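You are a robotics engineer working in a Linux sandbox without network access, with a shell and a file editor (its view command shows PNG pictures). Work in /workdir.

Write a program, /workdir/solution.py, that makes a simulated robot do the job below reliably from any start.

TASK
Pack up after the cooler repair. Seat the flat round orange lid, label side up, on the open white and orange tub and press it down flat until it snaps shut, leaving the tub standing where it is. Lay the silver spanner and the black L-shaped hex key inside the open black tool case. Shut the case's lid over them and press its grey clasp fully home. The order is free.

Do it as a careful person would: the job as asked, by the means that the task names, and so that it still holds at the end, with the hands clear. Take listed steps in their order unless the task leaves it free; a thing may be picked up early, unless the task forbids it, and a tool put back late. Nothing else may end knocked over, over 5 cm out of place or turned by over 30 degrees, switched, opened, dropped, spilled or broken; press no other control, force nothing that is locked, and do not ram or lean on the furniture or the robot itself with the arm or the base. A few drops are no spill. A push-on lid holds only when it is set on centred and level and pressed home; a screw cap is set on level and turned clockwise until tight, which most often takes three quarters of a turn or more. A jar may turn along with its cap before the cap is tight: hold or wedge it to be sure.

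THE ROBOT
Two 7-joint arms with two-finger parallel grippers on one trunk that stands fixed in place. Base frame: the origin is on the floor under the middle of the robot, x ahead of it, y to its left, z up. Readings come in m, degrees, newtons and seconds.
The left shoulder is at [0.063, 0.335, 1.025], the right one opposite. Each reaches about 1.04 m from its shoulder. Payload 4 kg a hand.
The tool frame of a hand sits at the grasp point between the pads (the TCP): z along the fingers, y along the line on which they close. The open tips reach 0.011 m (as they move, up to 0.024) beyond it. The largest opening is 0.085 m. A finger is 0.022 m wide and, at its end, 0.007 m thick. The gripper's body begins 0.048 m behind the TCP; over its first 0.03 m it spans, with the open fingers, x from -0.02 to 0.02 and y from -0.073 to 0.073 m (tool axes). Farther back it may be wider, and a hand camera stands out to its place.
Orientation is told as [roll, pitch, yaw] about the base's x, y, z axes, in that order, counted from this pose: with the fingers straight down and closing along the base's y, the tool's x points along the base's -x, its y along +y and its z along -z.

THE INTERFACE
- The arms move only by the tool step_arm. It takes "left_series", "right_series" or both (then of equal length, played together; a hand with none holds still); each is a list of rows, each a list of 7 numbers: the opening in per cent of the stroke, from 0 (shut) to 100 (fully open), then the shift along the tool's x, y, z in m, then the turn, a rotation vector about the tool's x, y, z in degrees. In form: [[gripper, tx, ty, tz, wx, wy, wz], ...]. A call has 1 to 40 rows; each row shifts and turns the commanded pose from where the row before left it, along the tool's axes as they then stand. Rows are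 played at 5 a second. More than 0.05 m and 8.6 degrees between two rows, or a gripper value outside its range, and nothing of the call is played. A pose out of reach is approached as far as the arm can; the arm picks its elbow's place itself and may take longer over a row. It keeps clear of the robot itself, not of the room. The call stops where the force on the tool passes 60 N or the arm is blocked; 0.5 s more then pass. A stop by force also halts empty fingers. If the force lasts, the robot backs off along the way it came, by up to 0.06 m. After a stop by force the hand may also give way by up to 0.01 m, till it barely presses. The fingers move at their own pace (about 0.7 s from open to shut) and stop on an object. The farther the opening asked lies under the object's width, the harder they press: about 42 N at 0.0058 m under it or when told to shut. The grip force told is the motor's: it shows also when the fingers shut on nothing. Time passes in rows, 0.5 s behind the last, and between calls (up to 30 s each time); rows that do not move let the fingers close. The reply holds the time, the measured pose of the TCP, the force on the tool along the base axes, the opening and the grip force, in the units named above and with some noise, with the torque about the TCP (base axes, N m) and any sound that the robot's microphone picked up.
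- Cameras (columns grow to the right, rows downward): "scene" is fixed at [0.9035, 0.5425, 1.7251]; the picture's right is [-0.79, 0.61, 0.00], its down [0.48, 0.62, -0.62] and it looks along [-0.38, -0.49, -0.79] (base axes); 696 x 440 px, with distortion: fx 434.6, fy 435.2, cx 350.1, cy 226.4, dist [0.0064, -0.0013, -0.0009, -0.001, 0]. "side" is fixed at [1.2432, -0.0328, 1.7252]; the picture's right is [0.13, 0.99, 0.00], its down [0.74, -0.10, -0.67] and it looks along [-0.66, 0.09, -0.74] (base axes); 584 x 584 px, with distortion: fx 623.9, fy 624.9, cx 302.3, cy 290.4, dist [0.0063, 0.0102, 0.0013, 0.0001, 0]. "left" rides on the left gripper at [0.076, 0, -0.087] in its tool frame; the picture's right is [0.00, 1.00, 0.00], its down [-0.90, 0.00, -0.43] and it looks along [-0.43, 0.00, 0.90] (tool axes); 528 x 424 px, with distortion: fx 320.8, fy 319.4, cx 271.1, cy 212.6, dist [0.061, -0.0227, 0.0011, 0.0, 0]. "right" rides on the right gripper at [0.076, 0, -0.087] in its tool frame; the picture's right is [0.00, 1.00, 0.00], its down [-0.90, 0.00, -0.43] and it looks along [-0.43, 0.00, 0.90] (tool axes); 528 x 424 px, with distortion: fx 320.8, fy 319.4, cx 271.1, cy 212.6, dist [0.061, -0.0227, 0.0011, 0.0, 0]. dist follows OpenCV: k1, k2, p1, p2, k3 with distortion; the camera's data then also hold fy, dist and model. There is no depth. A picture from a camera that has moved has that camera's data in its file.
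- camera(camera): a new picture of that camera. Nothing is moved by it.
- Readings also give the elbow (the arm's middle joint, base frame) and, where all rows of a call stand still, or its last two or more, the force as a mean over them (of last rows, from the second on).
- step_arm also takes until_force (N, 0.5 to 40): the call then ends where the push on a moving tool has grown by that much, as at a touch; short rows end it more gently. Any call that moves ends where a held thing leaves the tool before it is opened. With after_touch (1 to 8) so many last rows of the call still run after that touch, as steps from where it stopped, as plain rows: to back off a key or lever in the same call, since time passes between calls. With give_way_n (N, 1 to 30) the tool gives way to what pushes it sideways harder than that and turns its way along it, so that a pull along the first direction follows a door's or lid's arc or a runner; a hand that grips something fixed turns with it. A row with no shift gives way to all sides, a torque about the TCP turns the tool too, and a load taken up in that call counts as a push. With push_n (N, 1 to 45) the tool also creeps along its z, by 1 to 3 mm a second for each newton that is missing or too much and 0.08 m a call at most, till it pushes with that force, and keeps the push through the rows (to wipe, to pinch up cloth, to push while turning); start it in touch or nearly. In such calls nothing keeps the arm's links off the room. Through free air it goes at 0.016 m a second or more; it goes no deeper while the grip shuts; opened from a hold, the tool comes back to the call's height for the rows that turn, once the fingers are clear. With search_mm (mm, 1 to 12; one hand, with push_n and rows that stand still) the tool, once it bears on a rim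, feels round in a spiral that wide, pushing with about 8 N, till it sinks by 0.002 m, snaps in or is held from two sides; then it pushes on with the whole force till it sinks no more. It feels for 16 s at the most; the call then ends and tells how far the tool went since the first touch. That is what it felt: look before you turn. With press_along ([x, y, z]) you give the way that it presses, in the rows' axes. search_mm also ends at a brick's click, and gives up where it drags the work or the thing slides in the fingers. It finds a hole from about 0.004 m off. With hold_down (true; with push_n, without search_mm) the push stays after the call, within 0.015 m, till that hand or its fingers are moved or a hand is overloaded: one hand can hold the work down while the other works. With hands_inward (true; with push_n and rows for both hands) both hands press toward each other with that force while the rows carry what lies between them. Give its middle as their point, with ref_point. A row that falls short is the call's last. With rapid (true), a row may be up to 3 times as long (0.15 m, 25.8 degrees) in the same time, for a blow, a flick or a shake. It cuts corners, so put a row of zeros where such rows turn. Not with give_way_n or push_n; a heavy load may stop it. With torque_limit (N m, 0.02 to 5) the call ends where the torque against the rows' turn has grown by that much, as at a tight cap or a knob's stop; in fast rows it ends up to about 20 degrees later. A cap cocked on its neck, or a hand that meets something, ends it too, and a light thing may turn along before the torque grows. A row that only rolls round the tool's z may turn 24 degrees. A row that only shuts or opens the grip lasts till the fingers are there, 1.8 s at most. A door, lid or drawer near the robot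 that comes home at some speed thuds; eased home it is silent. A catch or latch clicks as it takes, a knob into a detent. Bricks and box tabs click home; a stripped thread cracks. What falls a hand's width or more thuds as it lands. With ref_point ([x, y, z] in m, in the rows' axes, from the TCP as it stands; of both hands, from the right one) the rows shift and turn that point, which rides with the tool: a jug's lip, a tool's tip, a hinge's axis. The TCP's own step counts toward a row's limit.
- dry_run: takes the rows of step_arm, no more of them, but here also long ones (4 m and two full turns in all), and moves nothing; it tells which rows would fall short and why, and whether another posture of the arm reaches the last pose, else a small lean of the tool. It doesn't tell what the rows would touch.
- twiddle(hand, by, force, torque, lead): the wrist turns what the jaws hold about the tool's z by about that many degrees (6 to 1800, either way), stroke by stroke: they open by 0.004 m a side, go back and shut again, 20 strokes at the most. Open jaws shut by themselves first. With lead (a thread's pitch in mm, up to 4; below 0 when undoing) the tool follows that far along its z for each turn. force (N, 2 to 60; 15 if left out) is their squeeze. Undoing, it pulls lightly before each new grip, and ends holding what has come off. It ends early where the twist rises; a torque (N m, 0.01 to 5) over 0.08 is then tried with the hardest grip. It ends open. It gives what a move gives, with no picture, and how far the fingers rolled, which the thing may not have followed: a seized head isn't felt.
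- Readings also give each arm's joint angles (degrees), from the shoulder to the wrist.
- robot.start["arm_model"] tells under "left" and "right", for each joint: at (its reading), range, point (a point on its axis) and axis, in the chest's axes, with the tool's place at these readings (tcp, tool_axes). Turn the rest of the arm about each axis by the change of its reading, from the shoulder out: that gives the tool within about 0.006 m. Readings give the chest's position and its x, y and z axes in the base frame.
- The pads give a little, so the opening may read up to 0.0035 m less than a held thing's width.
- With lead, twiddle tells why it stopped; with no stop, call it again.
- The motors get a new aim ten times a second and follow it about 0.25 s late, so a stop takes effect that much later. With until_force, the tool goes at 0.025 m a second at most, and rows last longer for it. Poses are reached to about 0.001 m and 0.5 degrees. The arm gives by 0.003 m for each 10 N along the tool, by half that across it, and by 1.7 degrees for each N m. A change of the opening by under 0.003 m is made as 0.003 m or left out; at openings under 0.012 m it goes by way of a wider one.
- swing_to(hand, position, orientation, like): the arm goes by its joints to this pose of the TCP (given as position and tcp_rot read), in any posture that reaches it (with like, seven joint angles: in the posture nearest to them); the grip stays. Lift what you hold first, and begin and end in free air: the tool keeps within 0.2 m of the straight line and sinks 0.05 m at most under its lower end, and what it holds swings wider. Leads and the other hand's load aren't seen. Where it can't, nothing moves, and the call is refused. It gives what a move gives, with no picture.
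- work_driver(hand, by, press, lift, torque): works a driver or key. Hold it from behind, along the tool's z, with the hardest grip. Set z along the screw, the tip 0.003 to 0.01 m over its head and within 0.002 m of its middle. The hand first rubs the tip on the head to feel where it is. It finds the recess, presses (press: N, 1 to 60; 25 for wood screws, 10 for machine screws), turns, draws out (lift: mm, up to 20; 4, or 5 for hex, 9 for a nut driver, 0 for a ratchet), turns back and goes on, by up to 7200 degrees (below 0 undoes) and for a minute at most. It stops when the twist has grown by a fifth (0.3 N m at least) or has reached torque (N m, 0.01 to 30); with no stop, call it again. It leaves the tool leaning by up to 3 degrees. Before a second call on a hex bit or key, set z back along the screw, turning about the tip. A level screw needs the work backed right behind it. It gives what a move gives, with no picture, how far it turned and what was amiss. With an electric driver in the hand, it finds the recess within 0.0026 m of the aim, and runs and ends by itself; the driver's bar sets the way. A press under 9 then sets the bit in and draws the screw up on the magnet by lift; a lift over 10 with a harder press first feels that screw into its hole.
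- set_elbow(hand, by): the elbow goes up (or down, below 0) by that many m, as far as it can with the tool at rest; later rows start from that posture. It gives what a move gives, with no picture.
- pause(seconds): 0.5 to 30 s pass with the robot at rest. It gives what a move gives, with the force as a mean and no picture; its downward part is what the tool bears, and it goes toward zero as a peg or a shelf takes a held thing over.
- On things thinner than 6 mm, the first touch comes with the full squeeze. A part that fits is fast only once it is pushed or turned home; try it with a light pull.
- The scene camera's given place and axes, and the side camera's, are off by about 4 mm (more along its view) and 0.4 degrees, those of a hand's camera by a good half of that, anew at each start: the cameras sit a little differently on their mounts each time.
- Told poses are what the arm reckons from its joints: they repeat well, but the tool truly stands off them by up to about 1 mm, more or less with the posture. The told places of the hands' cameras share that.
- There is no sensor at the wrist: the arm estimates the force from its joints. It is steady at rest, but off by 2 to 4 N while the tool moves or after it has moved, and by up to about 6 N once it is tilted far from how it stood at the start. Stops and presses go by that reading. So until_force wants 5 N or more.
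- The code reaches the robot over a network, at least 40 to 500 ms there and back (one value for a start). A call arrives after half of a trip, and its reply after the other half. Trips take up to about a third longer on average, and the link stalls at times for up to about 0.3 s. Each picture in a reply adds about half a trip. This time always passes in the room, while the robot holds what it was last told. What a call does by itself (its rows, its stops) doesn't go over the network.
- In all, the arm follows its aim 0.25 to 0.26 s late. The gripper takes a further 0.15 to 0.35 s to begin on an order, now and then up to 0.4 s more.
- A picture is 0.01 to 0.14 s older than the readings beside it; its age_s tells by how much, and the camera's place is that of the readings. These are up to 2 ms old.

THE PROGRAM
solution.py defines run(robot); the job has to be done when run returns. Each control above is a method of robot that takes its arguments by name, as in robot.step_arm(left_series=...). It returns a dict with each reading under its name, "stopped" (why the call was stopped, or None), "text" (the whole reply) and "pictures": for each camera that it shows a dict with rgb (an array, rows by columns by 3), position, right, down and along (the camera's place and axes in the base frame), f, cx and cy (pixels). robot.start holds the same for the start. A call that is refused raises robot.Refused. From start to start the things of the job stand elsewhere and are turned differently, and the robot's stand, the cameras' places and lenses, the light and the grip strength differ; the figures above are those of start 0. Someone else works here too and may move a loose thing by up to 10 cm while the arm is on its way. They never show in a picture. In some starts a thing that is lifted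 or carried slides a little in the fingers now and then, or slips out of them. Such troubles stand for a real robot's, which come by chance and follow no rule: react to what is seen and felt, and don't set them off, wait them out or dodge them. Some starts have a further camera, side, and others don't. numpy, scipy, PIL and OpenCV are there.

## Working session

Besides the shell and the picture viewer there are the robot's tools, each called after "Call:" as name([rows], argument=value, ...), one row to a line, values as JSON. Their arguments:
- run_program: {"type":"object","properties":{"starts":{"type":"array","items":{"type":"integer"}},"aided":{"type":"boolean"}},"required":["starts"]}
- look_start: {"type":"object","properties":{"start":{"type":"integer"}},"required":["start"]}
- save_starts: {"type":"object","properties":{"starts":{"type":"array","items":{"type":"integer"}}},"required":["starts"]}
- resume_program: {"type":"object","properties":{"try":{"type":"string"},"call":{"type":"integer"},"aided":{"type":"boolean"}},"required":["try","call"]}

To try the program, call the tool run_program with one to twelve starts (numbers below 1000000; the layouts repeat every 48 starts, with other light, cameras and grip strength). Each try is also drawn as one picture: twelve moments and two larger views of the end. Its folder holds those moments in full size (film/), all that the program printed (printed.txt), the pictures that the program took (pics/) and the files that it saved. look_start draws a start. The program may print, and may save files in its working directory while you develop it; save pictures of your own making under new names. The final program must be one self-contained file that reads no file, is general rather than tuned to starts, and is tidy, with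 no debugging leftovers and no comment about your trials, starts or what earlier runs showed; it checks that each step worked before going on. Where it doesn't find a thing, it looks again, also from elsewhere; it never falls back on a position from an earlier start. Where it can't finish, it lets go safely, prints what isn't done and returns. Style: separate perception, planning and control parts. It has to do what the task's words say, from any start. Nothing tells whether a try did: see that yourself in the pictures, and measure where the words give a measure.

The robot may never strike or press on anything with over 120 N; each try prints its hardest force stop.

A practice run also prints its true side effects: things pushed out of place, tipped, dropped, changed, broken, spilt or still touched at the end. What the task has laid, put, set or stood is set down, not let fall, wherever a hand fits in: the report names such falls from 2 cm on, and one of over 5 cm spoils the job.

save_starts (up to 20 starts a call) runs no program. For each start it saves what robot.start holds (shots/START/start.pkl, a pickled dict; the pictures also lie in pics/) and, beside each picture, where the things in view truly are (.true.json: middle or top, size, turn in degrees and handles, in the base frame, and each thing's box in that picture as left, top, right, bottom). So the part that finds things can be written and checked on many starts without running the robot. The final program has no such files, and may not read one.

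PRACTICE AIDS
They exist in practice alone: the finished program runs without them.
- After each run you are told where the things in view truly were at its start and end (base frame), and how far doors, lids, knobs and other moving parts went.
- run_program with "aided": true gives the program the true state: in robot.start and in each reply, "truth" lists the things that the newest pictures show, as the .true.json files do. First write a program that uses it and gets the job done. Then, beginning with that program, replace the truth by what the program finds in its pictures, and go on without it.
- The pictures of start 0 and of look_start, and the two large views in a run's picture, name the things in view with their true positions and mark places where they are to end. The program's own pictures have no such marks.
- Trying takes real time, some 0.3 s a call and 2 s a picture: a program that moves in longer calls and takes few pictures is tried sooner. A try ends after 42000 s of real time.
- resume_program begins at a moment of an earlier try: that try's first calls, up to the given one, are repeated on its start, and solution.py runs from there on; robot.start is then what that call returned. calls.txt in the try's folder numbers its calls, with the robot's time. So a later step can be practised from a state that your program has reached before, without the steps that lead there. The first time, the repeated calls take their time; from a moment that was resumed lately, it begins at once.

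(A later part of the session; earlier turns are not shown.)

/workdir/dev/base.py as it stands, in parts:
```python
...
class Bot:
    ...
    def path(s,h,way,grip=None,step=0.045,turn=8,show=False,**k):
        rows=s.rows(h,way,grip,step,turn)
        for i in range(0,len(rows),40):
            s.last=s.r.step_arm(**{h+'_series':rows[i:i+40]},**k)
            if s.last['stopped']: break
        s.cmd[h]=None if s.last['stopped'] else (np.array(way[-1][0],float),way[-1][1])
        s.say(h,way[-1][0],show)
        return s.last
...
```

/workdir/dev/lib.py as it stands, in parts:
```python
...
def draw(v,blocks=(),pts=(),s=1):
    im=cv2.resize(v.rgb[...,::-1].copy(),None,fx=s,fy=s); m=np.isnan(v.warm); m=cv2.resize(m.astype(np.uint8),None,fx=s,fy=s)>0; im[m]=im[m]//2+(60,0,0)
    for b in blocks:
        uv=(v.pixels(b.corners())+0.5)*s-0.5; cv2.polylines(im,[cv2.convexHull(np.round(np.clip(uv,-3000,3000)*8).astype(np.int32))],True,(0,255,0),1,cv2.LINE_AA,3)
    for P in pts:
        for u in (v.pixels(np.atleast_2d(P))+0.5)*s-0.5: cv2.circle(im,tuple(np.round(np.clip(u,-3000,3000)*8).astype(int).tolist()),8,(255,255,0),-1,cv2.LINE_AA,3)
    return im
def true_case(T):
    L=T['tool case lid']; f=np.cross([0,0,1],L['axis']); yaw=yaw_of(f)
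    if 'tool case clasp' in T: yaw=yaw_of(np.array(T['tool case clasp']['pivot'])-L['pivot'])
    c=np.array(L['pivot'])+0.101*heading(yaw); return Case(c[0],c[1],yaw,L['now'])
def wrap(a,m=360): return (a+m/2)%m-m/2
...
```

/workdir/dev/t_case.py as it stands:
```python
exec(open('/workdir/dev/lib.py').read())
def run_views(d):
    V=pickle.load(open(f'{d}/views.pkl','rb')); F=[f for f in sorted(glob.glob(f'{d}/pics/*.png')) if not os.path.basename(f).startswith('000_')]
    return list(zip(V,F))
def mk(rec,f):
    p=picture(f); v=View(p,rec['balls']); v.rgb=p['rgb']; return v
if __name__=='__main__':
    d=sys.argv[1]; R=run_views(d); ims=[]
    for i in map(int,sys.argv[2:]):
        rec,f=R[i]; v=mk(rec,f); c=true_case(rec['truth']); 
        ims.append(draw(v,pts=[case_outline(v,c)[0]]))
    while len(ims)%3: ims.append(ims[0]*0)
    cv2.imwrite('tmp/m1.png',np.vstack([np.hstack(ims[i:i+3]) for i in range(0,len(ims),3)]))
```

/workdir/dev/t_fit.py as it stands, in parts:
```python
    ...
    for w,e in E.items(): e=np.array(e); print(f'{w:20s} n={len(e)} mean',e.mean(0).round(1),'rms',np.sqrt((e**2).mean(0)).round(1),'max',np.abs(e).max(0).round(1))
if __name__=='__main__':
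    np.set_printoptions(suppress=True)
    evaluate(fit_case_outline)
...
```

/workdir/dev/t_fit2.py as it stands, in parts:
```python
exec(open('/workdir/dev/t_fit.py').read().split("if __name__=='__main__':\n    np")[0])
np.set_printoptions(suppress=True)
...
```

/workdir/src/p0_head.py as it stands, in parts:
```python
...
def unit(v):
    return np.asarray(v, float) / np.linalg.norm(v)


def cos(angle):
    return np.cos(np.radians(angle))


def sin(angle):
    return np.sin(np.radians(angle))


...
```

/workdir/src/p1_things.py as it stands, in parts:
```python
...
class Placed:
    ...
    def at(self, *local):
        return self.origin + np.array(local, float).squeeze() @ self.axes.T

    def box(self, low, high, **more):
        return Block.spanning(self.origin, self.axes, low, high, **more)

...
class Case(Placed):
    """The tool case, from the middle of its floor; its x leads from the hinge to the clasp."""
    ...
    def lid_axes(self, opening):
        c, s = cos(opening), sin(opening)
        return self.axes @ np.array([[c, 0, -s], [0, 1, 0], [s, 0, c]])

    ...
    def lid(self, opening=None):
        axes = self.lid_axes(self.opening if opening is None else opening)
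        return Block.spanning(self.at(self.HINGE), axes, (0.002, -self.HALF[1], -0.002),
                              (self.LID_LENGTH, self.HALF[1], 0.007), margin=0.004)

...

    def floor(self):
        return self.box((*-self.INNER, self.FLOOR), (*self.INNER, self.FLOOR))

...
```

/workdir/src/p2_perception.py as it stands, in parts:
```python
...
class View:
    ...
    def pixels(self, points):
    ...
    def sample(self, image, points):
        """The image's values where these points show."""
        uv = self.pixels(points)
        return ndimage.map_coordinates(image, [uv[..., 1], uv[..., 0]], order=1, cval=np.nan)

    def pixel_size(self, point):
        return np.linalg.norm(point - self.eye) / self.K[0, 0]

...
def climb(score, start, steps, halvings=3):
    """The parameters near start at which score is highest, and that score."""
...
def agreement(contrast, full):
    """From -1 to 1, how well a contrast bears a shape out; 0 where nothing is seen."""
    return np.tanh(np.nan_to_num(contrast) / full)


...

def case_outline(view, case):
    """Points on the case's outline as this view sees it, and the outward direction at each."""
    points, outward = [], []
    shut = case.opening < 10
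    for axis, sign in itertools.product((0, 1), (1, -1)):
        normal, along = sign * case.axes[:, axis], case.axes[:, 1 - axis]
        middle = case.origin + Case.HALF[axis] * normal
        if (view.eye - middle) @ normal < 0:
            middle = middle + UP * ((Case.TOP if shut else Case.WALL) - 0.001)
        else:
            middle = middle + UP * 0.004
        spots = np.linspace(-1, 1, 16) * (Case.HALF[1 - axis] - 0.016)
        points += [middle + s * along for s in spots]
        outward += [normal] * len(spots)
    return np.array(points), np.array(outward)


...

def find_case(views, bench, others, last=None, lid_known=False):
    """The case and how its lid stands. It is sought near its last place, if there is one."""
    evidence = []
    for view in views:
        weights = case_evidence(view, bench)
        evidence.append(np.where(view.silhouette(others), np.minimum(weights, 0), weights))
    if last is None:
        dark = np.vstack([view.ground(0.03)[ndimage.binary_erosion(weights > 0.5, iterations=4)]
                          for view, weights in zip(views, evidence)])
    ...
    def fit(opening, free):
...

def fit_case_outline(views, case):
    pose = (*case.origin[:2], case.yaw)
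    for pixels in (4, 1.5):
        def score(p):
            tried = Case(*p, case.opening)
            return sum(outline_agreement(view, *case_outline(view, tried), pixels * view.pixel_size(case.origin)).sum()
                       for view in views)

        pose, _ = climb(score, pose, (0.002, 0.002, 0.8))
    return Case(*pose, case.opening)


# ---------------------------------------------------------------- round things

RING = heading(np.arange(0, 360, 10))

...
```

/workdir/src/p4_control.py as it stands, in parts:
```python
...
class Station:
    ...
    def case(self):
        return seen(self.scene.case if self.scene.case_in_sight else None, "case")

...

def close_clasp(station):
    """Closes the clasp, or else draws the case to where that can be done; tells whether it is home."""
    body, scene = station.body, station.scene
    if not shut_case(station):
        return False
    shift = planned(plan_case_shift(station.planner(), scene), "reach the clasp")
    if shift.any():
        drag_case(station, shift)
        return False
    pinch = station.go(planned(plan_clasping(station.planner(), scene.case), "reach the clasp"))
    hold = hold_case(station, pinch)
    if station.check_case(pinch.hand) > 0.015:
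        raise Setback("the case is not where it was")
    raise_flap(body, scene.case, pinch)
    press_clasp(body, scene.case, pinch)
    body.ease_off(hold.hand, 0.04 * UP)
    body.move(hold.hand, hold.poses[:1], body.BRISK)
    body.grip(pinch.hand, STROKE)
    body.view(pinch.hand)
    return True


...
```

```bash
cd /workdir && grep -n -B12 "105.0\]" runs/021_start19/trace.txt | head -40 | cut -c1-250; echo; grep -n -A14 "plan_tool_transfer" runs/021_start8/trace.txt | cut -c1-220 | sed -n 1,14p; echo ...; grep -n -B3 -A22 "pick_tool<transfer_tool<stow_tool .*" runs/021_start8/trace.txt | cut -c1-200 | sed -n 60,110p
```

```text
70-45 114 feel<pick_tool<transfer_tool r [0.7027, -0.3114, 0.9043] F [-1.2, -1.3, 1.8] w 0.0244   
71-46 115 pick_tool<transfer_tool<stow_tool r [0.7028, -0.3114, 0.9042] F [-2.8, -1.3, 6.7] w 0.0244   
72-47 117 grip<pick_tool<transfer_tool r [0.7026, -0.3112, 0.9046] F [-3.0, -0.9, 6.1] w 0.006    | hex key [[0.687 -0.317 0.882] 87.0 0]
73-48 119 move<pick_tool<transfer_tool r [0.7027, -0.3118, 0.9337] F [-0.8, -0.3, -3.0] w 0.006    | hex key [[0.687 -0.318 0.911] 87.0 0]
74-49 121 move<pick_tool<transfer_tool r [0.7024, -0.3116, 1.0134] F [-0.7, -1.4, -1.8] w 0.006    | hex key [[0.687 -0.318 0.991] 87.0 0]
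75-50 125 swing<travel<go r [0.4469, -0.1997, 1.3621] F [0.0, -1.2, -1.6] w 0.006    | hex key [[0.451 -0.199 1.335] 105.0 45]
76-51 131 swing<travel<go r [0.3491, -0.0446, 1.3536] F [-0.1, -3.7, -0.5] w 0.006    | hex key [[0.373 -0.039 1.342] -129.0 43]
77-52 134 swing<travel<go r [0.5482, 0.015, 1.0382] F [-0.1, -0.1, 0.0] w 0.006    | hex key [[0.563 0.008 1.016] -137.0 0]
78-53 VIEW 12 right check_case<transfer_tool<stow_tool 
79-      find_case [0.5535 0.0469] 142.5 89.0 0.2s
80-54 137 move<lay_tool<transfer_tool r [0.548, 0.0154, 0.9277] F [-0.2, 0.0, 1.1] w 0.006    | hex key [[0.563 0.009 0.905] -137.0 0]
81-55 139 feel<lay_tool<transfer_tool r [0.5483, 0.0157, 0.9088] F [-0.9, -0.4, 2.9] w 0.006    | hex key [[0.563 0.009 0.887] -137.0 0] |  case lid [[0.638 -0.02 1.01] 92.3]
82:56 141 grip<lay_tool<transfer_tool r [0.5483, 0.0159, 0.9083] F [-0.4, 0.7, 1.3] w 0.0239    | spanner [[0.53 0.065 0.887] 45.0 1] | tool case [142.0] | hex key [[0.564 0.007 0.886] -137.0 0] |  case lid [[0.658 -0.035 1.006] 105.0] | ase clasp [[

16:      plan_tool_transfer left 0.66 {'lean': -22, 'side': -1} 2.4s
17-8 33 move<travel<go l [0.4455, -0.3085, 1.0096] F [-0.6, -0.2, -0.6] w 0.0853    | ler latch [[0.854 -0.388 0.944] -0.0]
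18-9 VIEW 3 left pick_tool<transfer_tool<stow_tool 
19-      find_tool [ 0.4635 -0.338 ] 112.8  0.1s
20-10 36 grip<pick_tool<transfer_tool l [0.4464, -0.3077, 1.0095] F [-0.4, 0.0, -0.5] w 0.0304   
21-11 37 move<pick_tool<transfer_tool l [0.4612, -0.3322, 0.9262] F [-1.0, -0.1, 1.3] w 0.0304    | spanner [[0.504 -0.377 0.883] -63.0 1]
22-12 39 feel<pick_tool<transfer_tool l [0.4648, -0.3395, 0.9104] F [-1.5, 0.7, 4.4] w 0.0304    | spanner [[0.523 -0.396 0.883] -63.0 1]
23-13 40 pick_tool<transfer_tool<stow_tool l [0.4652, -0.3398, 0.91] F [-2.2, 2.1, 8.3] w 0.0304    | spanner [[0.523 -0.397 0.884] -63.0 0]
24-14 42 grip<pick_tool<transfer_tool l [0.464, -0.3393, 0.9065] F [0.0, 3.7, 4.8] w 0.0    | spanner [[0.523 -0.396 0.883] -59.0 1]
25-15 43 move<pick_tool<transfer_tool l [0.4637, -0.3393, 0.9377] F [-0.5, 1.2, 0.0] w 0.0   
26-16 45 ease_off<withdraw<carry_out l [0.459, -0.3268, 0.97] F [0.8, -0.8, -0.5] w 0.0   
27-17 46 move<withdraw<carry_out l [0.4464, -0.3082, 1.0084] F [1.3, 0.2, -0.2] w 0.0   
28-18 48 grip<travel<go l [0.446, -0.3086, 1.0082] F [1.2, 0.3, 0.0] w 0.0853   
29-19 53 move<travel<go l [0.4401, 0.3603, 1.3489] F [-0.1, -0.5, -1.6] w 0.0853   
...
74-49 117 move<pick_tool<transfer_tool l [0.5619, -0.3369, 0.9218] F [-0.7, -1.5, -0.2] w 0.0248   
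75-50 119 feel<pick_tool<transfer_tool l [0.5689, -0.347, 0.9065] F [-1.8, -1.2, -0.2] w 0.0248   
76:51 120 pick_tool<transfer_tool<stow_tool l [0.5689, -0.3471, 0.9061] F [-2.7, 0.0, 3.9] w 0.0248   
77-52 122 grip<pick_tool<transfer_tool l [0.5686, -0.3478, 0.9061] F [-1.6, -1.8, 3.9] w 0.0061   
78-53 123 move<pick_tool<transfer_tool l [0.5683, -0.347, 0.9371] F [-1.7, -0.2, -1.5] w 0.0061    | hex key [[0.579 -0.335 0.913] -60.0 0]
79-54 125 move<pick_tool<transfer_tool l [0.536, -0.2922, 0.9963] F [0.2, -1.5, -2.7] w 0.0061    | hex key [[0.546 -0.28 0.973] -60.0 0]
80-55 131 move<travel<go l [0.4805, 0.0874, 1.0198] F [0.4, -1.8, 0.0] w 0.0061    | hex key [[0.484 0.103 0.996] -30.0 0]
81-56 133 move<lay_tool<transfer_tool l [0.5252, 0.0615, 0.9262] F [0.0, -2.0, 0.5] w 0.0061    | hex key [[0.528 0.077 0.903] -30.0 0]
82-57 135 feel<lay_tool<transfer_tool l [0.526, 0.062, 0.9065] F [0.5, -2.0, 0.5] w 0.0061    | hex key [[0.529 0.078 0.883] -30.0 0]
83-58 136 grip<lay_tool<transfer_tool l [0.526, 0.062, 0.9064] F [0.2, -2.2, 0.8] w 0.0239    | hex key [[0.529 0.078 0.882] -30.0 0]
84-59 138 move<lay_tool<transfer_tool l [0.4809, 0.0865, 1.0202] F [-0.2, -1.0, -2.2] w 0.0239   
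85-60 141 grip<travel<go l [0.4806, 0.0873, 1.0199] F [-0.3, -1.4, -1.0] w 0.0853   
86-61 144 move<travel<go l [0.4407, 0.3615, 1.3499] F [0.4, -0.9, -1.0] w 0.0853   
87-62 VIEW 12 left glance<carry_out 
88-63 VIEW 13 right glance<carry_out 
89-      find_case [0.7368 0.1004] 0.7 92.75 0.6s
90-      find_tub [0.5661 0.4831 0.969 ] 0.2s
91-      find_lid [0.5229 0.272  0.8895] 0.3s
92-      find_tool [0.526  0.0618] -29.2  0.4s
93-      plan_tool_transfer left 0.60 {'lean': 22, 'side': 1} 4.5s
94-64 154 move<travel<go l [0.4911, 0.0808, 1.0092] F [0.2, -0.3, 0.0] w 0.0853   
95:65 VIEW 14 left pick_tool<transfer_tool<stow_tool 
96-      find_tool [0.5298 0.0615] -29.5  0.2s
97-66 156 grip<pick_tool<transfer_tool l [0.4911, 0.0813, 1.0095] F [0.2, -0.3, 0.0] w 0.0235   
98-67 158 move<pick_tool<transfer_tool l [0.5231, 0.0641, 0.9256] F [0.1, -0.8, -0.3] w 0.0235   
99-68 160 feel<pick_tool<transfer_tool l [0.53, 0.06, 0.9069] F [-1.4, -1.0, 0.1] w 0.0235   
100:69 161 pick_tool<transfer_tool<stow_tool l [0.5301, 0.0602, 0.9064] F [-2.3, -0.3, 5.1] w 0.0235   
101-70 163 grip<pick_tool<transfer_tool l [0.5308, 0.0603, 0.9065] F [-0.8, -1.0, 5.8] w 0.0061   
102-71 164 move<pick_tool<transfer_tool l [0.5301, 0.0604, 0.9374] F [-1.7, -0.3, -1.8] w 0.0061    | hex key [[0.529 0.078 0.913] -30.0 0]
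103-72 166 move<pick_tool<transfer_tool l [0.4947, 0.0808, 1.0092] F [0.2, -1.5, -1.7] w 0.0061    | hex key [[0.493 0.099 0.985] -30.0 0]
104-73 168 swing<travel<go l [0.4944, 0.0811, 1.1095] F [-0.7, 0.8, 0.0] w 0.0061    | hex key [[0.493 0.099 1.085] -30.0 0]
105-74 170 swing<travel<go l [0.4752, 0.0925, 1.2642] F [-0.4, -1.1, -1.7] w 0.0061    | hex key [[0.474 0.11 1.24] -30.0 0]
106-75 173 swing<travel<go l [0.5478, 0.3926, 1.4998] F [1.1, -3.0, -2.0] w 0.0061    | hex key [[0.557 0.41 1.477] 11.0 53]
107-76 179 swing<travel<go l [0.7066, 0.103, 1.0347] F [-0.1, 0.4, -1.6] w 0.0061    | hex key [[0.721 0.113 1.01] -90.0 0]
108-77 VIEW 15 left check_case<transfer_tool<stow_tool 
109-      find_case [0.7391 0.0951] 0.4 92.75 0.1s
110-78 181 move<lay_tool<transfer_tool l [0.7069, 0.0691, 0.93] F [-0.7, 0.1, -1.6] w 0.0061    | hex key [[0.722 0.079 0.906] -90.0 0]
111-79 183 feel<lay_tool<transfer_tool l [0.7066, 0.0688, 0.9106] F [-0.2, -1.7, 1.2] w 0.0061    | hex key [[0.721 0.079 0.886] -90.0 0]
112-80 184 grip<lay_tool<transfer_tool l [0.7073, 0.0687, 0.911] F [-0.2, -1.4, 0.4] w 0.0239    | hex key [[0.722 0.079 0.886] -90.0 0] |  case lid [[0.628 0.099 1.01] 92.2]
113-81 187 move<lay_tool<transfer_tool l [0.7067, 0.1033, 1.0343] F [-0.2, -0.3, -0.8] w 0.0239   
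114-82 188 grip<stow_tool<carry_out l [0.7067, 0.1031, 1.0343] F [0.1, 0.0, -0.5] w 0.0853   
115-83 VIEW 16 left stow_tool<carry_out 
116-      find_tool [0.7059 0.0718] -89.5  0.1s
117-84 191 swing<travel<go l [0.6299, 0.3503, 1.2443] F [-0.8, -1.9, -0.6] w 0.0853   
118-85 193 swing<travel<go l [0.4395, 0.4596, 1.3502] F [0.7, -2.8, -0.7] w 0.0853   
119-86 VIEW 17 left glance<carry_out 
120-87 VIEW 18 right glance<carry_out 
121-      find_case [0.7361 0.1004] 0.9 85.0 0.5s
122-      find_tub [0.5656 0.4823 0.969 ] 0.2s
```

```bash
cd /workdir && grep -h -n -E "VIEW.*(bring_lid|lay_lid)" runs/021_start{1,8,19}/trace.txt runs/020*/trace.txt | cut -c1-100; cat > dev/t_show.py <<'EOF'
exec(open('/workdir/dev/t_case.py').read().split("if __name__")[0])
ims=[]
for a in sys.argv[1:]:
    d,i=a.split(':'); rec,f=run_views('runs/'+d)[int(i)]; ims.append(cv2.imread(f))
ims=[cv2.resize(i,(528,424)) for i in ims]
while len(ims)%3: ims.append(ims[0]*0)
cv2.imwrite('tmp/m1.png',np.vstack([np.hstack(ims[i:i+3]) for i in range(0,len(ims),3)]))
EOF
```

```text
394:260 VIEW 55 left bring_lid<lay_lid<seal_tub 
405:269 VIEW 56 left lay_lid<seal_tub<carry_out 
446:308 VIEW 55 left bring_lid<lay_lid<seal_tub 
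457:317 VIEW 56 left lay_lid<seal_tub<carry_out 
180:129 VIEW 25 left bring_lid<lay_lid<seal_tub 
191:138 VIEW 26 left lay_lid<seal_tub<carry_out 
65:46 VIEW 8 right bring_lid<lay_lid  | lid [[0.523 0.369 0.996] -78.0 4]
70:49 VIEW 9 right lay_lid 
75:54 VIEW 10 right lay_lid 
78:57 VIEW 11 right lay_lid 
64:45 VIEW 8 left bring_lid<lay_lid 
69:48 VIEW 9 left lay_lid 
74:53 VIEW 10 left lay_lid 
77:56 VIEW 11 left lay_lid 
```

```bash
cd /workdir && python3 dev/t_show.py 021_start1:55 021_start1:56 021_start19:25 021_start19:26 020_start3:9 020_start15:9
```

```text
(no output)
```

View /workdir/tmp/m1.png

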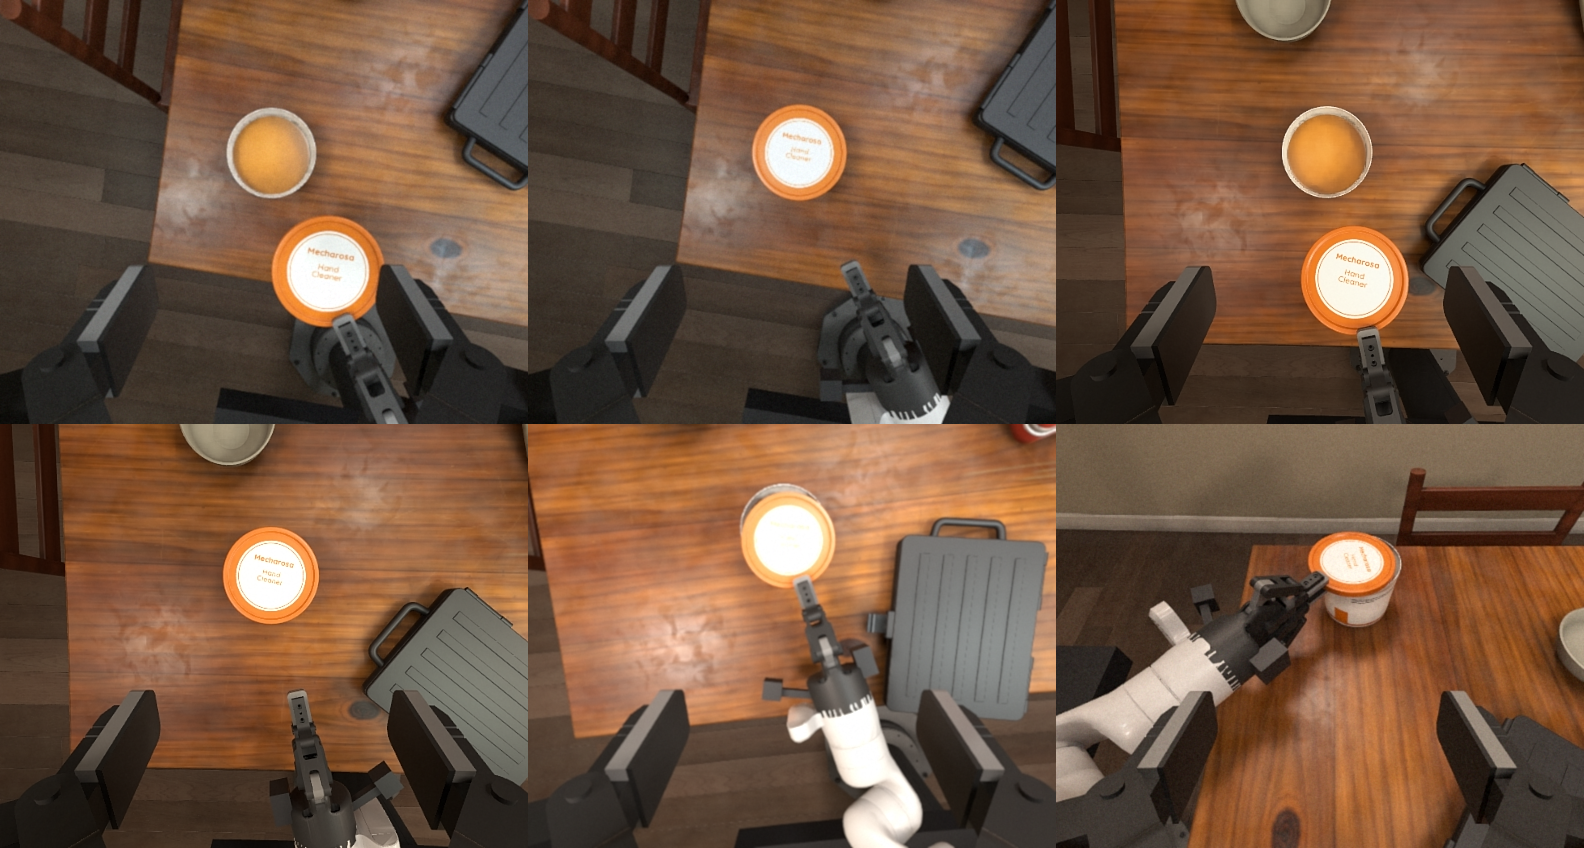

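```bash
cd /workdir && cat > dev/t_flap.py <<'EOF'
exec(open('/workdir/dev/t_fit.py').read().split("if __name__=='__main__':\n    np")[0])
ims=[]
for d,i,w,V,c in D:
    if w!='close_clasp': continue
    v=V[0]; P=[c.at(0.1035+r*sin(75),y,0.012+r*cos(75)) for r in (0,0.01,0.02,0.03) for y in(-0.014,0.014)]+[c.at(0.098,y,z) for y in(-0.03,0.03) for z in(0,0.035)]
    s=4; im=draw(v,pts=[np.array(P)],s=s); u=(v.pixels(c.at(0.115,0,0.015))*s).astype(int); im=cv2.copyMakeBorder(im,300,300,300,300,0)[u[1]+100:u[1]+500,u[0]+100:u[0]+500].copy()
    cv2.putText(im,f'{d[9:]}:{i}',(5,20),0,0.6,(255,255,255),1); ims.append(im)
ims=ims[:12]
while len(ims)%4: ims.append(ims[0]*0)
cv2.imwrite('tmp/m1.png',np.vstack([np.hstack(ims[i:i+4]) for i in range(0,len(ims),4)]))
EOF
python3 dev/t_flap.py
```

```text
(no output)
```

View /workdir/tmp/m1.png

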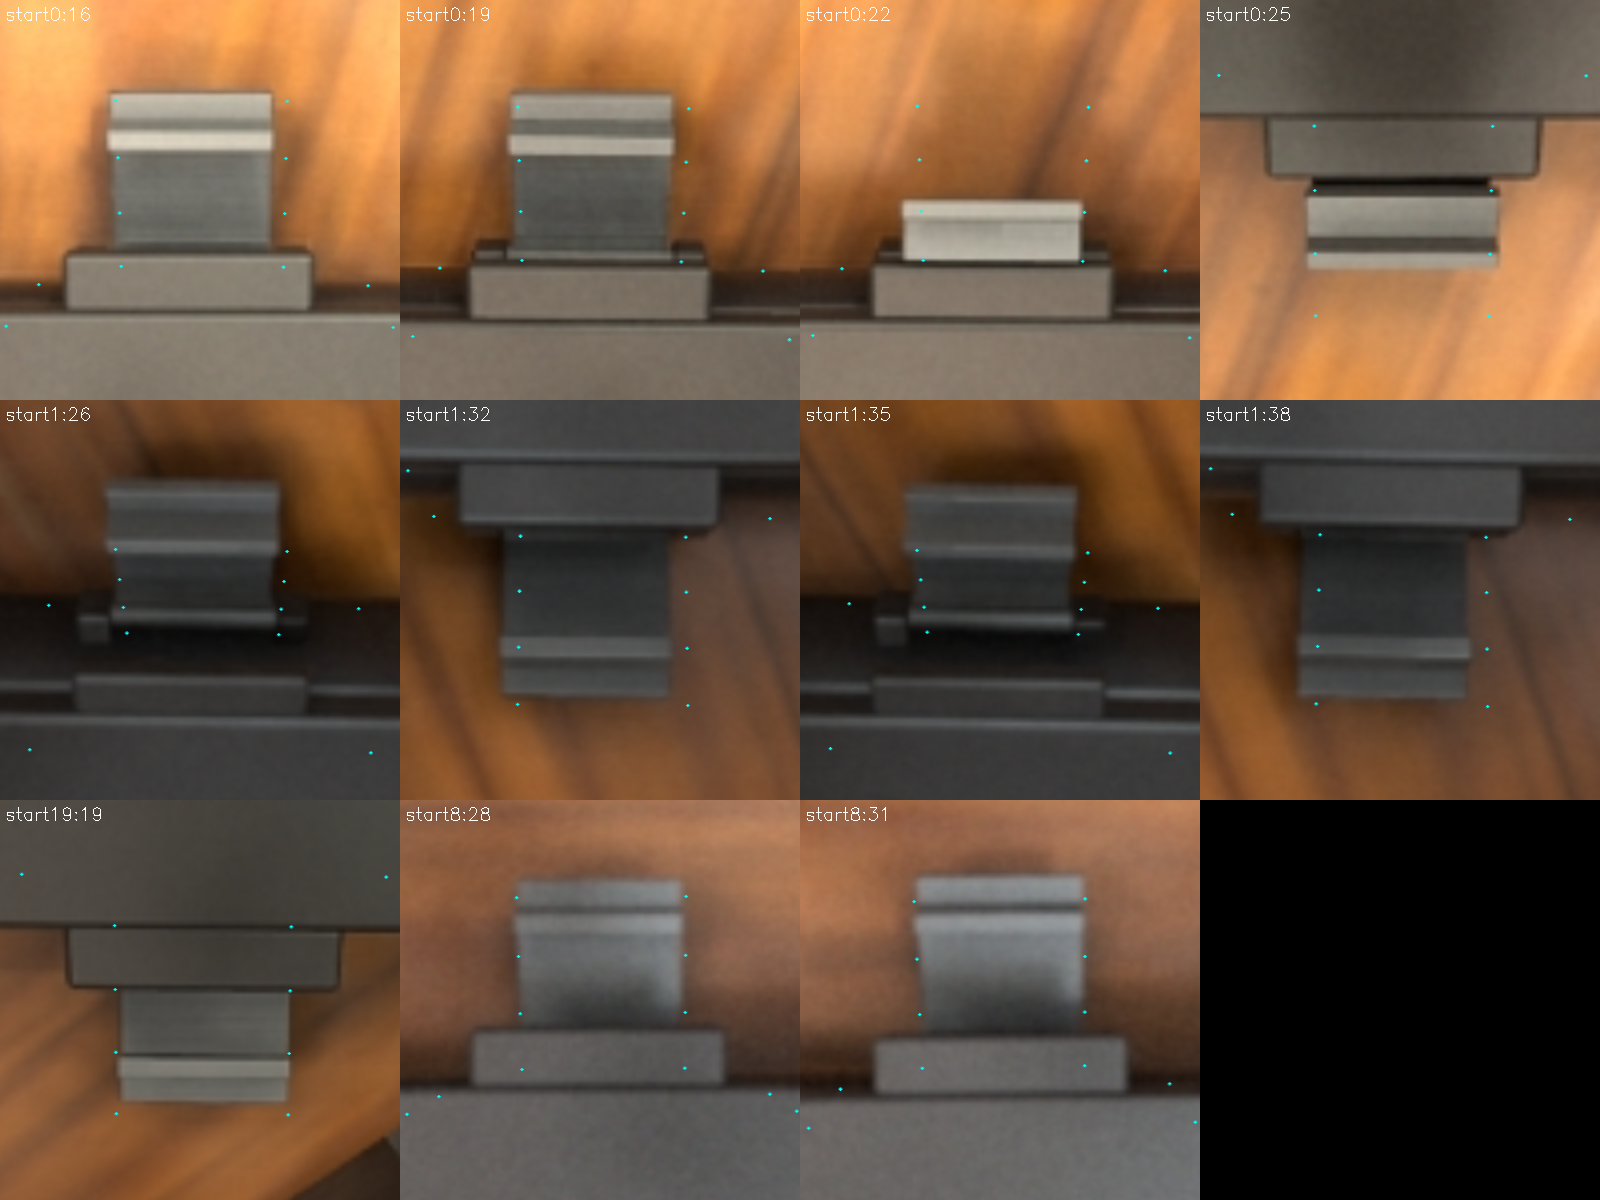

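```bash
cd /workdir && python3 - <<'EOF'
p='src/p2_perception.py'; s=open(p).read()
a=s.index("def case_outline(view, case):"); b=s.index("def find_case(")
s=s[:a]+'''def block_outline(view, block, spacing):
    """Points on those edges of a block that bound it in the picture, and the outward direction at each."""
    points, outward = [np.zeros((0, 3))], [np.zeros((0, 3))]
    eye = (view.eye - block.centre) @ block.axes
    for along in range(3):
        i, j = (along + 1) % 3, (along + 2) % 3
        length = block.half[along] - spacing
        for a, b in itertools.product((1, -1), repeat=2):
            if length > 0 and (a * eye[i] > block.half[i]) != (b * eye[j] > block.half[j]):
                off = a * block.half[i] * block.axes[:, i] + b * block.half[j] * block.axes[:, j]
                spots = np.linspace(-length, length, int(2 * length / spacing) + 1)
                normal = unit(np.cross(block.axes[:, along], view.eye - block.centre - off))
                points.append(block.centre + off + np.outer(spots, block.axes[:, along]))
                outward.append(np.tile(normal * np.sign(normal @ off), (len(spots), 1)))
    return np.vstack(points), np.vstack(outward)


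def outline_agreement(view, block, spacing, gap):
    """How well the picture shows something grey inside the block's outline, and wood outside."""
    points, outward = block_outline(view, block, spacing)
    inside, outside = view.sample(view.tint, np.stack([points - gap * outward, points + gap * outward]))
    return agreement(outside - inside, 0.25).sum()


'''+s[b:]
a=s.index("def fit_case_outline("); b=s.index("# ---------------------------------------------------------------- round things")
s=s[:a]+'''def fit_case_outline(views, case):
    def case_at(p):
        return Case(*p[:3], case.opening and np.clip(p[3], *Case.STAYS_OPEN))

    pose = (*case.origin[:2], case.yaw, case.opening)
    for gap in (0.008, 0.004, 0.002):
        def score(p):
            return sum(outline_agreement(view, block, spacing, max(gap, 1.5 * view.pixel_size(case.origin)))
                       for view in views for block, spacing in case_at(p).outlined())

        pose, _ = climb(score, pose, (gap, gap, 300 * gap, 400 * gap * (case.opening > 0)), 2)
    return case_at(pose)


'''+s[b:]
open(p,'w').write(s)
p='src/p1_things.py'; s=open(p).read()
s=s.replace('''    def floor(self):''','''    def outlined(self):
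        """The blocks whose edges show against the bench, each with the spacing of the points to look at."""
        flap = self.box((self.HALF[0], -self.FLAP_WIDTH / 2, 0.012), (0.133, self.FLAP_WIDTH / 2, 0.019))
        if self.opening == 0:
            return [(self.box((*-self.HALF, 0.002), (*self.HALF, self.TOP - 0.001)), 0.016), (flap, 0.003)]
        return [(self.box((*-self.HALF, 0.002), (*self.HALF, self.WALL)), 0.016), (self.lid(), 0.016), (flap, 0.005)]

    def floor(self):''')
open(p,'w').write(s)
EOF
cat > dev/t_fit.py <<'EOF'
exec(open('/workdir/dev/t_case.py').read().split("if __name__")[0])
np.set_printoptions(suppress=True)
def tcase(T):
    t=T['tool case']; c=true_case(T) if 'tool case lid' in T else None
    return Case(t['top'][0],t['top'][1],c.yaw if c and abs(wrap(c.yaw-t['yaw']))<0.8 else t['yaw'],abs(round(c.opening)) if c else 92)
D=[]
for d in sorted(glob.glob('runs/'+(sys.argv[1] if len(sys.argv)>1 else '021')+'_start*')):
    if not os.path.exists(d+'/views.pkl'): continue
    R=run_views(d); last=None
    for i,(rec,f) in enumerate(R):
        if 'tool case' not in rec['truth']: continue
        if 'check_case' in rec['where']: D.append((d,i,rec['where'].split('<')[1],[mk(rec,f)],tcase(rec['truth'])))
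        elif 'glance' in rec['where'] and rec['camera']=='right':
            c=tcase(rec['truth']); key=(tuple(c.origin.round(2)),round(c.opening/10))
            if key!=last: D.append((d,i,'glance',[mk(*R[i-1]),mk(rec,f)],c))
            last=key
def evaluate(fit,verbose=False):
    rng=np.random.default_rng(0); E={}; t=time.time()
    for d,i,w,V,c in D:
        for rep in range(2):
            g=fit(V,Case(*(c.origin[:2]+rng.normal(0,0.005,2)),c.yaw+rng.normal(0,2),c.opening and c.opening+rng.normal(0,3)))
            pt=lambda c: c.at(0.125,0,0) if c.opening==0 else c.at(Case.HINGE)+0.17*c.lid_axes(c.opening)[:,0]
            e=np.r_[1000*((g.origin-c.origin)@c.axes)[:2],wrap(g.yaw-c.yaw),g.opening-c.opening,1000*((pt(g)-pt(c))@c.axes)[:2]]
            E.setdefault(w+(' shut' if c.opening<10 else ''),[]).append(e)
            if verbose and np.abs(e).max()>verbose: print(d[5:],i,w,c.opening,e.round(1))
    for w,e in E.items(): e=np.array(e); print(f'{w:18s} n={len(e)} mean',e.mean(0).round(1),'rms',np.sqrt((e**2).mean(0)).round(1),'max',np.abs(e).max(0).round(1))
    print((time.time()-t)/len(D)/2)
if __name__=='__main__':
    evaluate(fit_case_outline,7)
EOF
python3 dev/t_fit.py
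```

```text
021_start0 4 transfer_tool 92 [ -0.9  -0.1   1.9  14.  -41.8  -5. ]
021_start0 4 transfer_tool 92 [-1.9 -0.1  1.7 -7.  18.9 -2.7]
021_start0 7 glance 92 [-1.4 -0.6 -0.  -7.  19.3 -0.6]
021_start0 9 transfer_tool 92 [  2.2   1.7   0.4  14.  -38.8   0.8]
021_start0 9 transfer_tool 92 [ 3.2  1.5  0.5 -7.  24.   0.8]
021_start0 13 shut_case 92 [  0.5 -10.6   1.4  -2.6   8.1 -12.9]
021_start0 13 shut_case 92 [  0.1  -9.7   1.6  -2.8   8.5 -12.4]
021_start0 22 close_clasp 0 [-16.6 -10.    5.2   0.  -17.1   1.4]
021_start0 25 close_clasp 0 [-7.3  0.2 -0.1  0.  -7.3 -0.1]
021_start0 25 close_clasp 0 [-7.3 -0.3  0.1  0.  -7.3 -0. ]
021_start1 5 glance 92 [-7.3 -1.  -0.2 -1.5 -2.8 -0.7]
021_start1 7 transfer_tool 92 [  1.    3.4  -1.5   4.9 -13.4   6.5]
021_start1 17 shut_case 92 [-3.5 -7.6  0.9 -7.  17.2 -9. ]
021_start1 17 shut_case 92 [-3.6 -7.7  0.9 -7.  17.1 -9.1]
021_start1 19 glance 0 [-8.6 -0.6 -0.4  0.  -8.6 -1.6]
021_start1 19 glance 0 [-8.6 -0.7 -0.3  0.  -8.6 -1.5]
021_start1 22 glance 0 [-7.9 -0.5 -0.3  0.  -7.9 -1.3]
021_start1 22 glance 0 [-8.1 -1.2 -0.2  0.  -8.1 -1.8]
021_start1 26 close_clasp 0 [ 7.2 -2.1  1.7  0.   7.2  1.6]
021_start1 29 drag_case 0 [-9.1  0.4 -1.2  0.  -9.2 -2.4]
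021_start1 29 drag_case 0 [-8.5 -0.  -1.6  0.  -8.5 -3.6]
021_start1 31 glance 0 [-8.5 -1.6 -0.6  0.  -8.5 -2.8]
021_start1 31 glance 0 [-8.5 -1.6 -0.6  0.  -8.6 -2.9]
021_start1 34 glance 0 [-8.2 -1.2 -0.7  0.  -8.2 -2.8]
021_start1 34 glance 0 [-8.2 -1.2 -0.6  0.  -8.2 -2.5]
021_start1 40 glance 0 [-8.5 -1.5 -0.9  0.  -8.5 -3.5]
021_start1 40 glance 0 [-8.3 -1.4 -1.   0.  -8.3 -3.5]
021_start1 43 glance 0 [-8.9 -1.9 -0.3  0.  -8.9 -2.5]
021_start1 43 glance 0 [-8.8 -2.1 -0.2  0.  -8.8 -2.5]
021_start19 4 transfer_tool 92 [  1.   -1.3  -0.9   6.5 -18.3   0.6]
021_start19 4 transfer_tool 92 [  1.5  -1.3  -0.8  14.  -39.5   0.8]
021_start19 12 transfer_tool 92 [ -0.1   7.1  -4.3  14.  -40.6  18.2]
021_start19 12 transfer_tool 92 [ 0.6 -6.3  2.  -4.5 13.9 -9.6]
021_start19 15 glance 105 [-15.   -6.   -4.5  -3.9  -3.2   4.4]
021_start19 16 shut_case 105 [-0.8 -0.9  0.7 -4.6 12.6 -2.4]
021_start8 5 glance 92 [  1.2  -0.2  -0.2   7.7 -21.6   0.1]
021_start8 5 glance 92 [ 4.4  0.  -0.4 -7.  25.2  0.7]
021_start8 7 transfer_tool 92 [  0.8  -2.8   0.5  14.  -40.2  -4.2]
021_start8 7 transfer_tool 92 [  0.6  -3.1   0.5   7.4 -21.1  -4.3]
021_start8 15 transfer_tool 92 [  1.   -4.4   0.3  14.  -39.9  -5.2]
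021_start8 15 transfer_tool 92 [  1.9  -4.2   0.1  14.  -39.1  -4.5]
021_start8 22 shut_case 92 [-0.7 10.3 -0.1  1.7 -5.7 10.6]
021_start8 22 shut_case 92 [-1.3  1.2  3.   2.3 -8.  -4.8]
transfer_tool      n=18 mean [  0.7  -0.5   0.1   5.3 -14.9  -0.4] rms [ 1.3  3.3  1.4  9.5 27.2  6. ] max [ 3.2  7.1  4.3 14.  41.8 18.2]
glance             n=10 mean [-2.9 -0.8 -1.1 -2.   3.2  1.6] rms [ 6.   2.1  1.7  4.4 12.6  2.7] max [15.   6.   4.5  7.7 25.2  4.4]
shut_case          n=10 mean [ 0.  -3.4  0.8 -1.8  5.4 -5. ] rms [ 2.9  6.8  1.4  3.8 10.   8.2] max [ 5.1 10.6  3.   7.  17.2 12.9]
glance shut        n=32 mean [-3.8 -0.4 -0.3  0.  -3.8 -1. ] rms [5.9 1.2 0.8 0.  5.9 2.6] max [8.9 2.1 1.6 0.  8.9 4.4]
close_clasp shut   n=22 mean [-0.5 -0.6  0.3  0.  -0.5  0.2] rms [5.3 3.3 1.3 0.  5.3 2. ] max [16.6 10.   5.2  0.  17.1  4. ]
drag_case shut     n=12 mean [-1.8 -2.7 -0.2  0.  -1.8 -3.1] rms [4.6 3.8 0.7 0.  4.6 3.6] max [9.1 6.7 1.6 0.  9.2 6.3]
0.2897186554395236
```

```bash
cd /workdir && cat > dev/t_fit2.py <<'EOF'
exec(open('/workdir/dev/t_fit.py').read().split("if __name__=='__main__':\n    ev")[0])
ims=[]
for d,i,w,V,c in D:
    if w=='shut_case' or (d[-1:],i) in[('1',19),('0',4),('0',7),('9',15)]:
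        v=V[0]; ims.append(draw(v,pts=[block_outline(v,b,s)[0] for b,s in c.outlined()]))
ims=ims[:9]
while len(ims)%3: ims.append(ims[0]*0)
cv2.imwrite('tmp/m1.png',np.vstack([np.hstack(ims[i:i+3]) for i in range(0,len(ims),3)]))
EOF
python3 dev/t_fit2.py
```

```text
(no output)
```

View /workdir/tmp/m1.png

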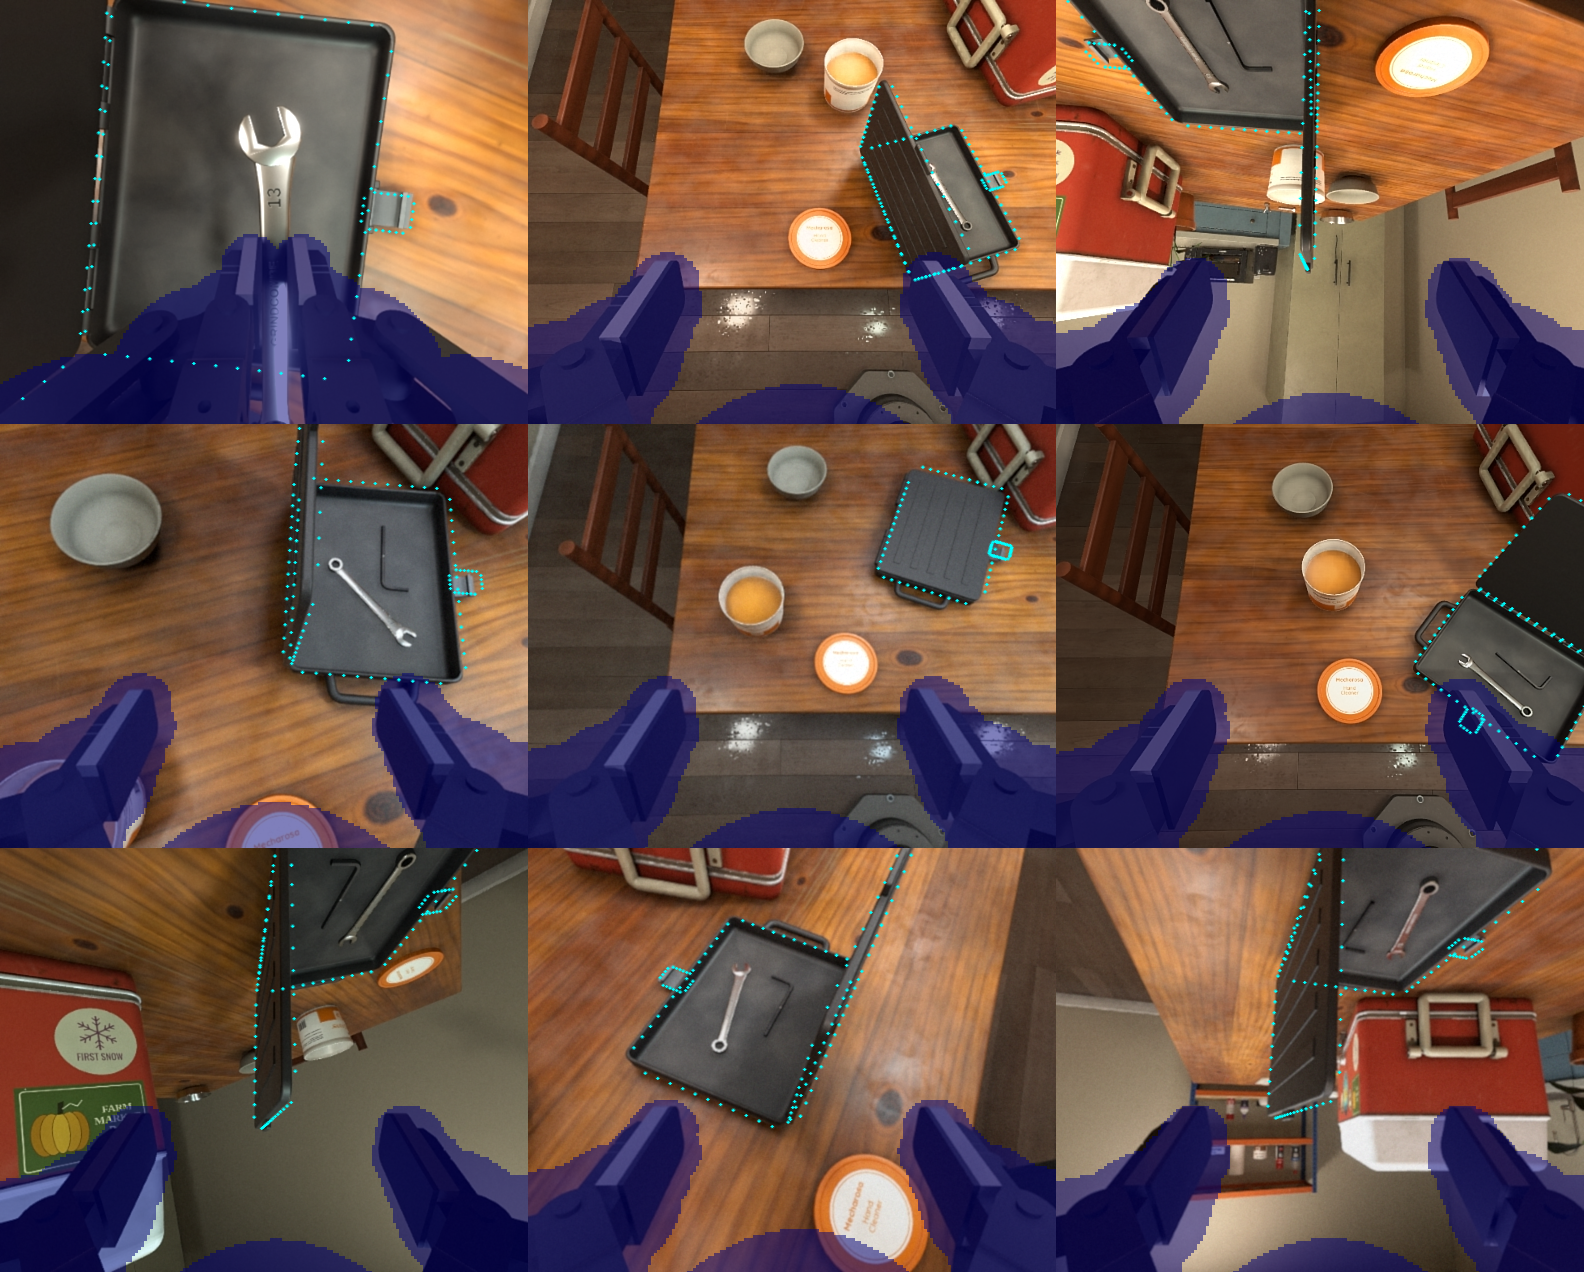

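```bash
cd /workdir && python3 - <<'EOF'
p='src/p2_perception.py'; s=open(p).read()
a=s.index("def fit_case_outline("); b=s.index("# ---------------------------------------------------------------- round things")
s=s[:a]+'''def fit_case_outline(views, case):
    pose = (*case.origin[:2], case.yaw)
    for gap in (0.008, 0.004, 0.002):
        def score(p):
            return sum(outline_agreement(view, block, spacing, max(gap, 1.5 * view.pixel_size(case.origin)))
                       for view in views for block, spacing in Case(*p, case.opening).outlined())

        pose, _ = climb(score, pose, (gap, gap, 300 * gap), 2)
    return Case(*pose, case.opening)


'''+s[b:]
open(p,'w').write(s)
p='src/p1_things.py'; s=open(p).read()
a=s.index("    def outlined(self):"); b=s.index("    def floor(self):")
s=s[:a]+'''    def outlined(self):
        """The blocks whose edges show against the bench, each with the spacing of the points to look at."""
        body = self.box((*-self.HALF, 0.004), (*self.HALF, (self.WALL if self.opening else self.TOP) - 0.001))
        flap = self.box((self.HALF[0], -self.FLAP_WIDTH / 2, 0.012), (0.133, self.FLAP_WIDTH / 2, 0.019))
        return [(body, 0.014), (flap, 0.004)]

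'''+s[b:]
open(p,'w').write(s)
EOF
python3 dev/t_fit.py | grep -v glance.0
```

```text
021_start0 4 transfer_tool 92 [ 1.2  1.5  0.8  2.8 -7.2 -0.1]
021_start0 9 transfer_tool 92 [ 0.4  1.2  0.4  3.1 -8.8  0.4]
021_start0 13 shut_case 92 [-7.1 -4.6 -1.  -2.8  1.1 -2.8]
021_start0 13 shut_case 92 [-7.2 -4.4 -1.1 -0.6 -5.3 -2.3]
021_start1 5 glance 92 [-7.8 -1.4  0.1 -3.3  1.9 -1.7]
021_start1 5 glance 92 [ -8.   -1.9   0.1   3.9 -19.5  -2.1]
021_start1 7 transfer_tool 92 [ -0.3   3.9  -2.1   4.7 -14.2   8.2]
021_start1 7 transfer_tool 92 [-0.3  4.  -2.1  3.1 -9.4  8.2]
021_start1 8 transfer_tool 92 [-0.5  3.9 -0.7 -4.2 12.   5.1]
021_start1 8 transfer_tool 92 [-0.6  3.  -2.  -3.2  9.1  6.4]
021_start1 17 shut_case 92 [-8.5 -3.1 -1.8 -2.3 -1.7 -0. ]
021_start1 17 shut_case 92 [ -7.2  -5.3  -0.1   3.5 -17.6  -5.1]
021_start1 26 close_clasp 0 [ 7.5  2.8 -1.   0.   7.5  0.6]
021_start1 29 drag_case 0 [-8.1  1.8 -0.3  0.  -8.1  1.1]
021_start1 29 drag_case 0 [-8.4  1.1 -1.5  0.  -8.4 -2.1]
021_start19 4 transfer_tool 92 [ 0.4 -6.9  1.7 -3.9 11.9 -9.7]
021_start19 4 transfer_tool 92 [  0.1  -7.5   1.9   6.9 -20.3 -11.8]
021_start19 7 glance 92 [-3.7 -0.3 -0.2  1.7 -8.7  0.2]
021_start19 7 glance 92 [ -3.8  -0.1  -0.2   9.2 -30.8   0.5]
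021_start19 15 glance 105 [-0.7  0.7  0.1 -4.4 12.   0.5]
021_start19 15 glance 105 [-0.7  0.8  0.2 -3.5  9.6  0.4]
021_start19 16 shut_case 105 [-2.9 -3.8  2.2 -3.4  7.1 -9. ]
021_start19 16 shut_case 105 [-2.7 -3.8  2.  -1.5  1.6 -8.7]
021_start8 5 glance 92 [ 2.4 -0.5  0.3 -2.5  9.8 -1. ]
021_start8 7 transfer_tool 92 [ 1.2 -3.8  1.  -4.  13.2 -5.4]
021_start8 7 transfer_tool 92 [ 1.6 -4.1  1.  -2.2  8.2 -5.8]
021_start8 22 shut_case 92 [-2.7  6.7  0.8  1.9 -8.4  5.2]
transfer_tool      n=18 mean [ 0.5 -1.3  0.2  0.4 -0.7 -1.8] rms [1.1 3.9 1.2 3.1 9.3 5.8] max [ 2.9  7.5  2.1  6.9 20.3 11.8]
glance             n=10 mean [-2.1 -0.4  0.1  0.1 -2.5 -0.6] rms [ 4.1  0.9  0.2  4.  13.4  1. ] max [ 8.   1.9  0.3  9.2 30.8  2.1]
shut_case          n=10 mean [-3.  -2.   0.3  0.  -3.1 -2.8] rms [5.7 4.8 1.3 2.3 7.  5.5] max [ 8.5  6.8  2.2  3.5 17.6  9. ]
glance shut        n=32 mean [-3.8 -0.6 -0.2  0.  -3.8 -1. ] rms [5.7 1.2 0.4 0.  5.7 1.8] max [8.4 2.2 0.8 0.  8.4 3. ]
close_clasp shut   n=22 mean [ 0.9  0.3 -0.   0.   0.9  0.2] rms [3.2 3.1 0.7 0.  3.2 1.8] max [7.5 6.5 1.4 0.  7.5 4. ]
drag_case shut     n=12 mean [-2.1 -1.6 -0.3  0.  -2.1 -2.3] rms [4.7 3.  0.8 0.  4.7 2.9] max [8.4 5.4 1.5 0.  8.4 4.7]
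0.1857892366556021
```

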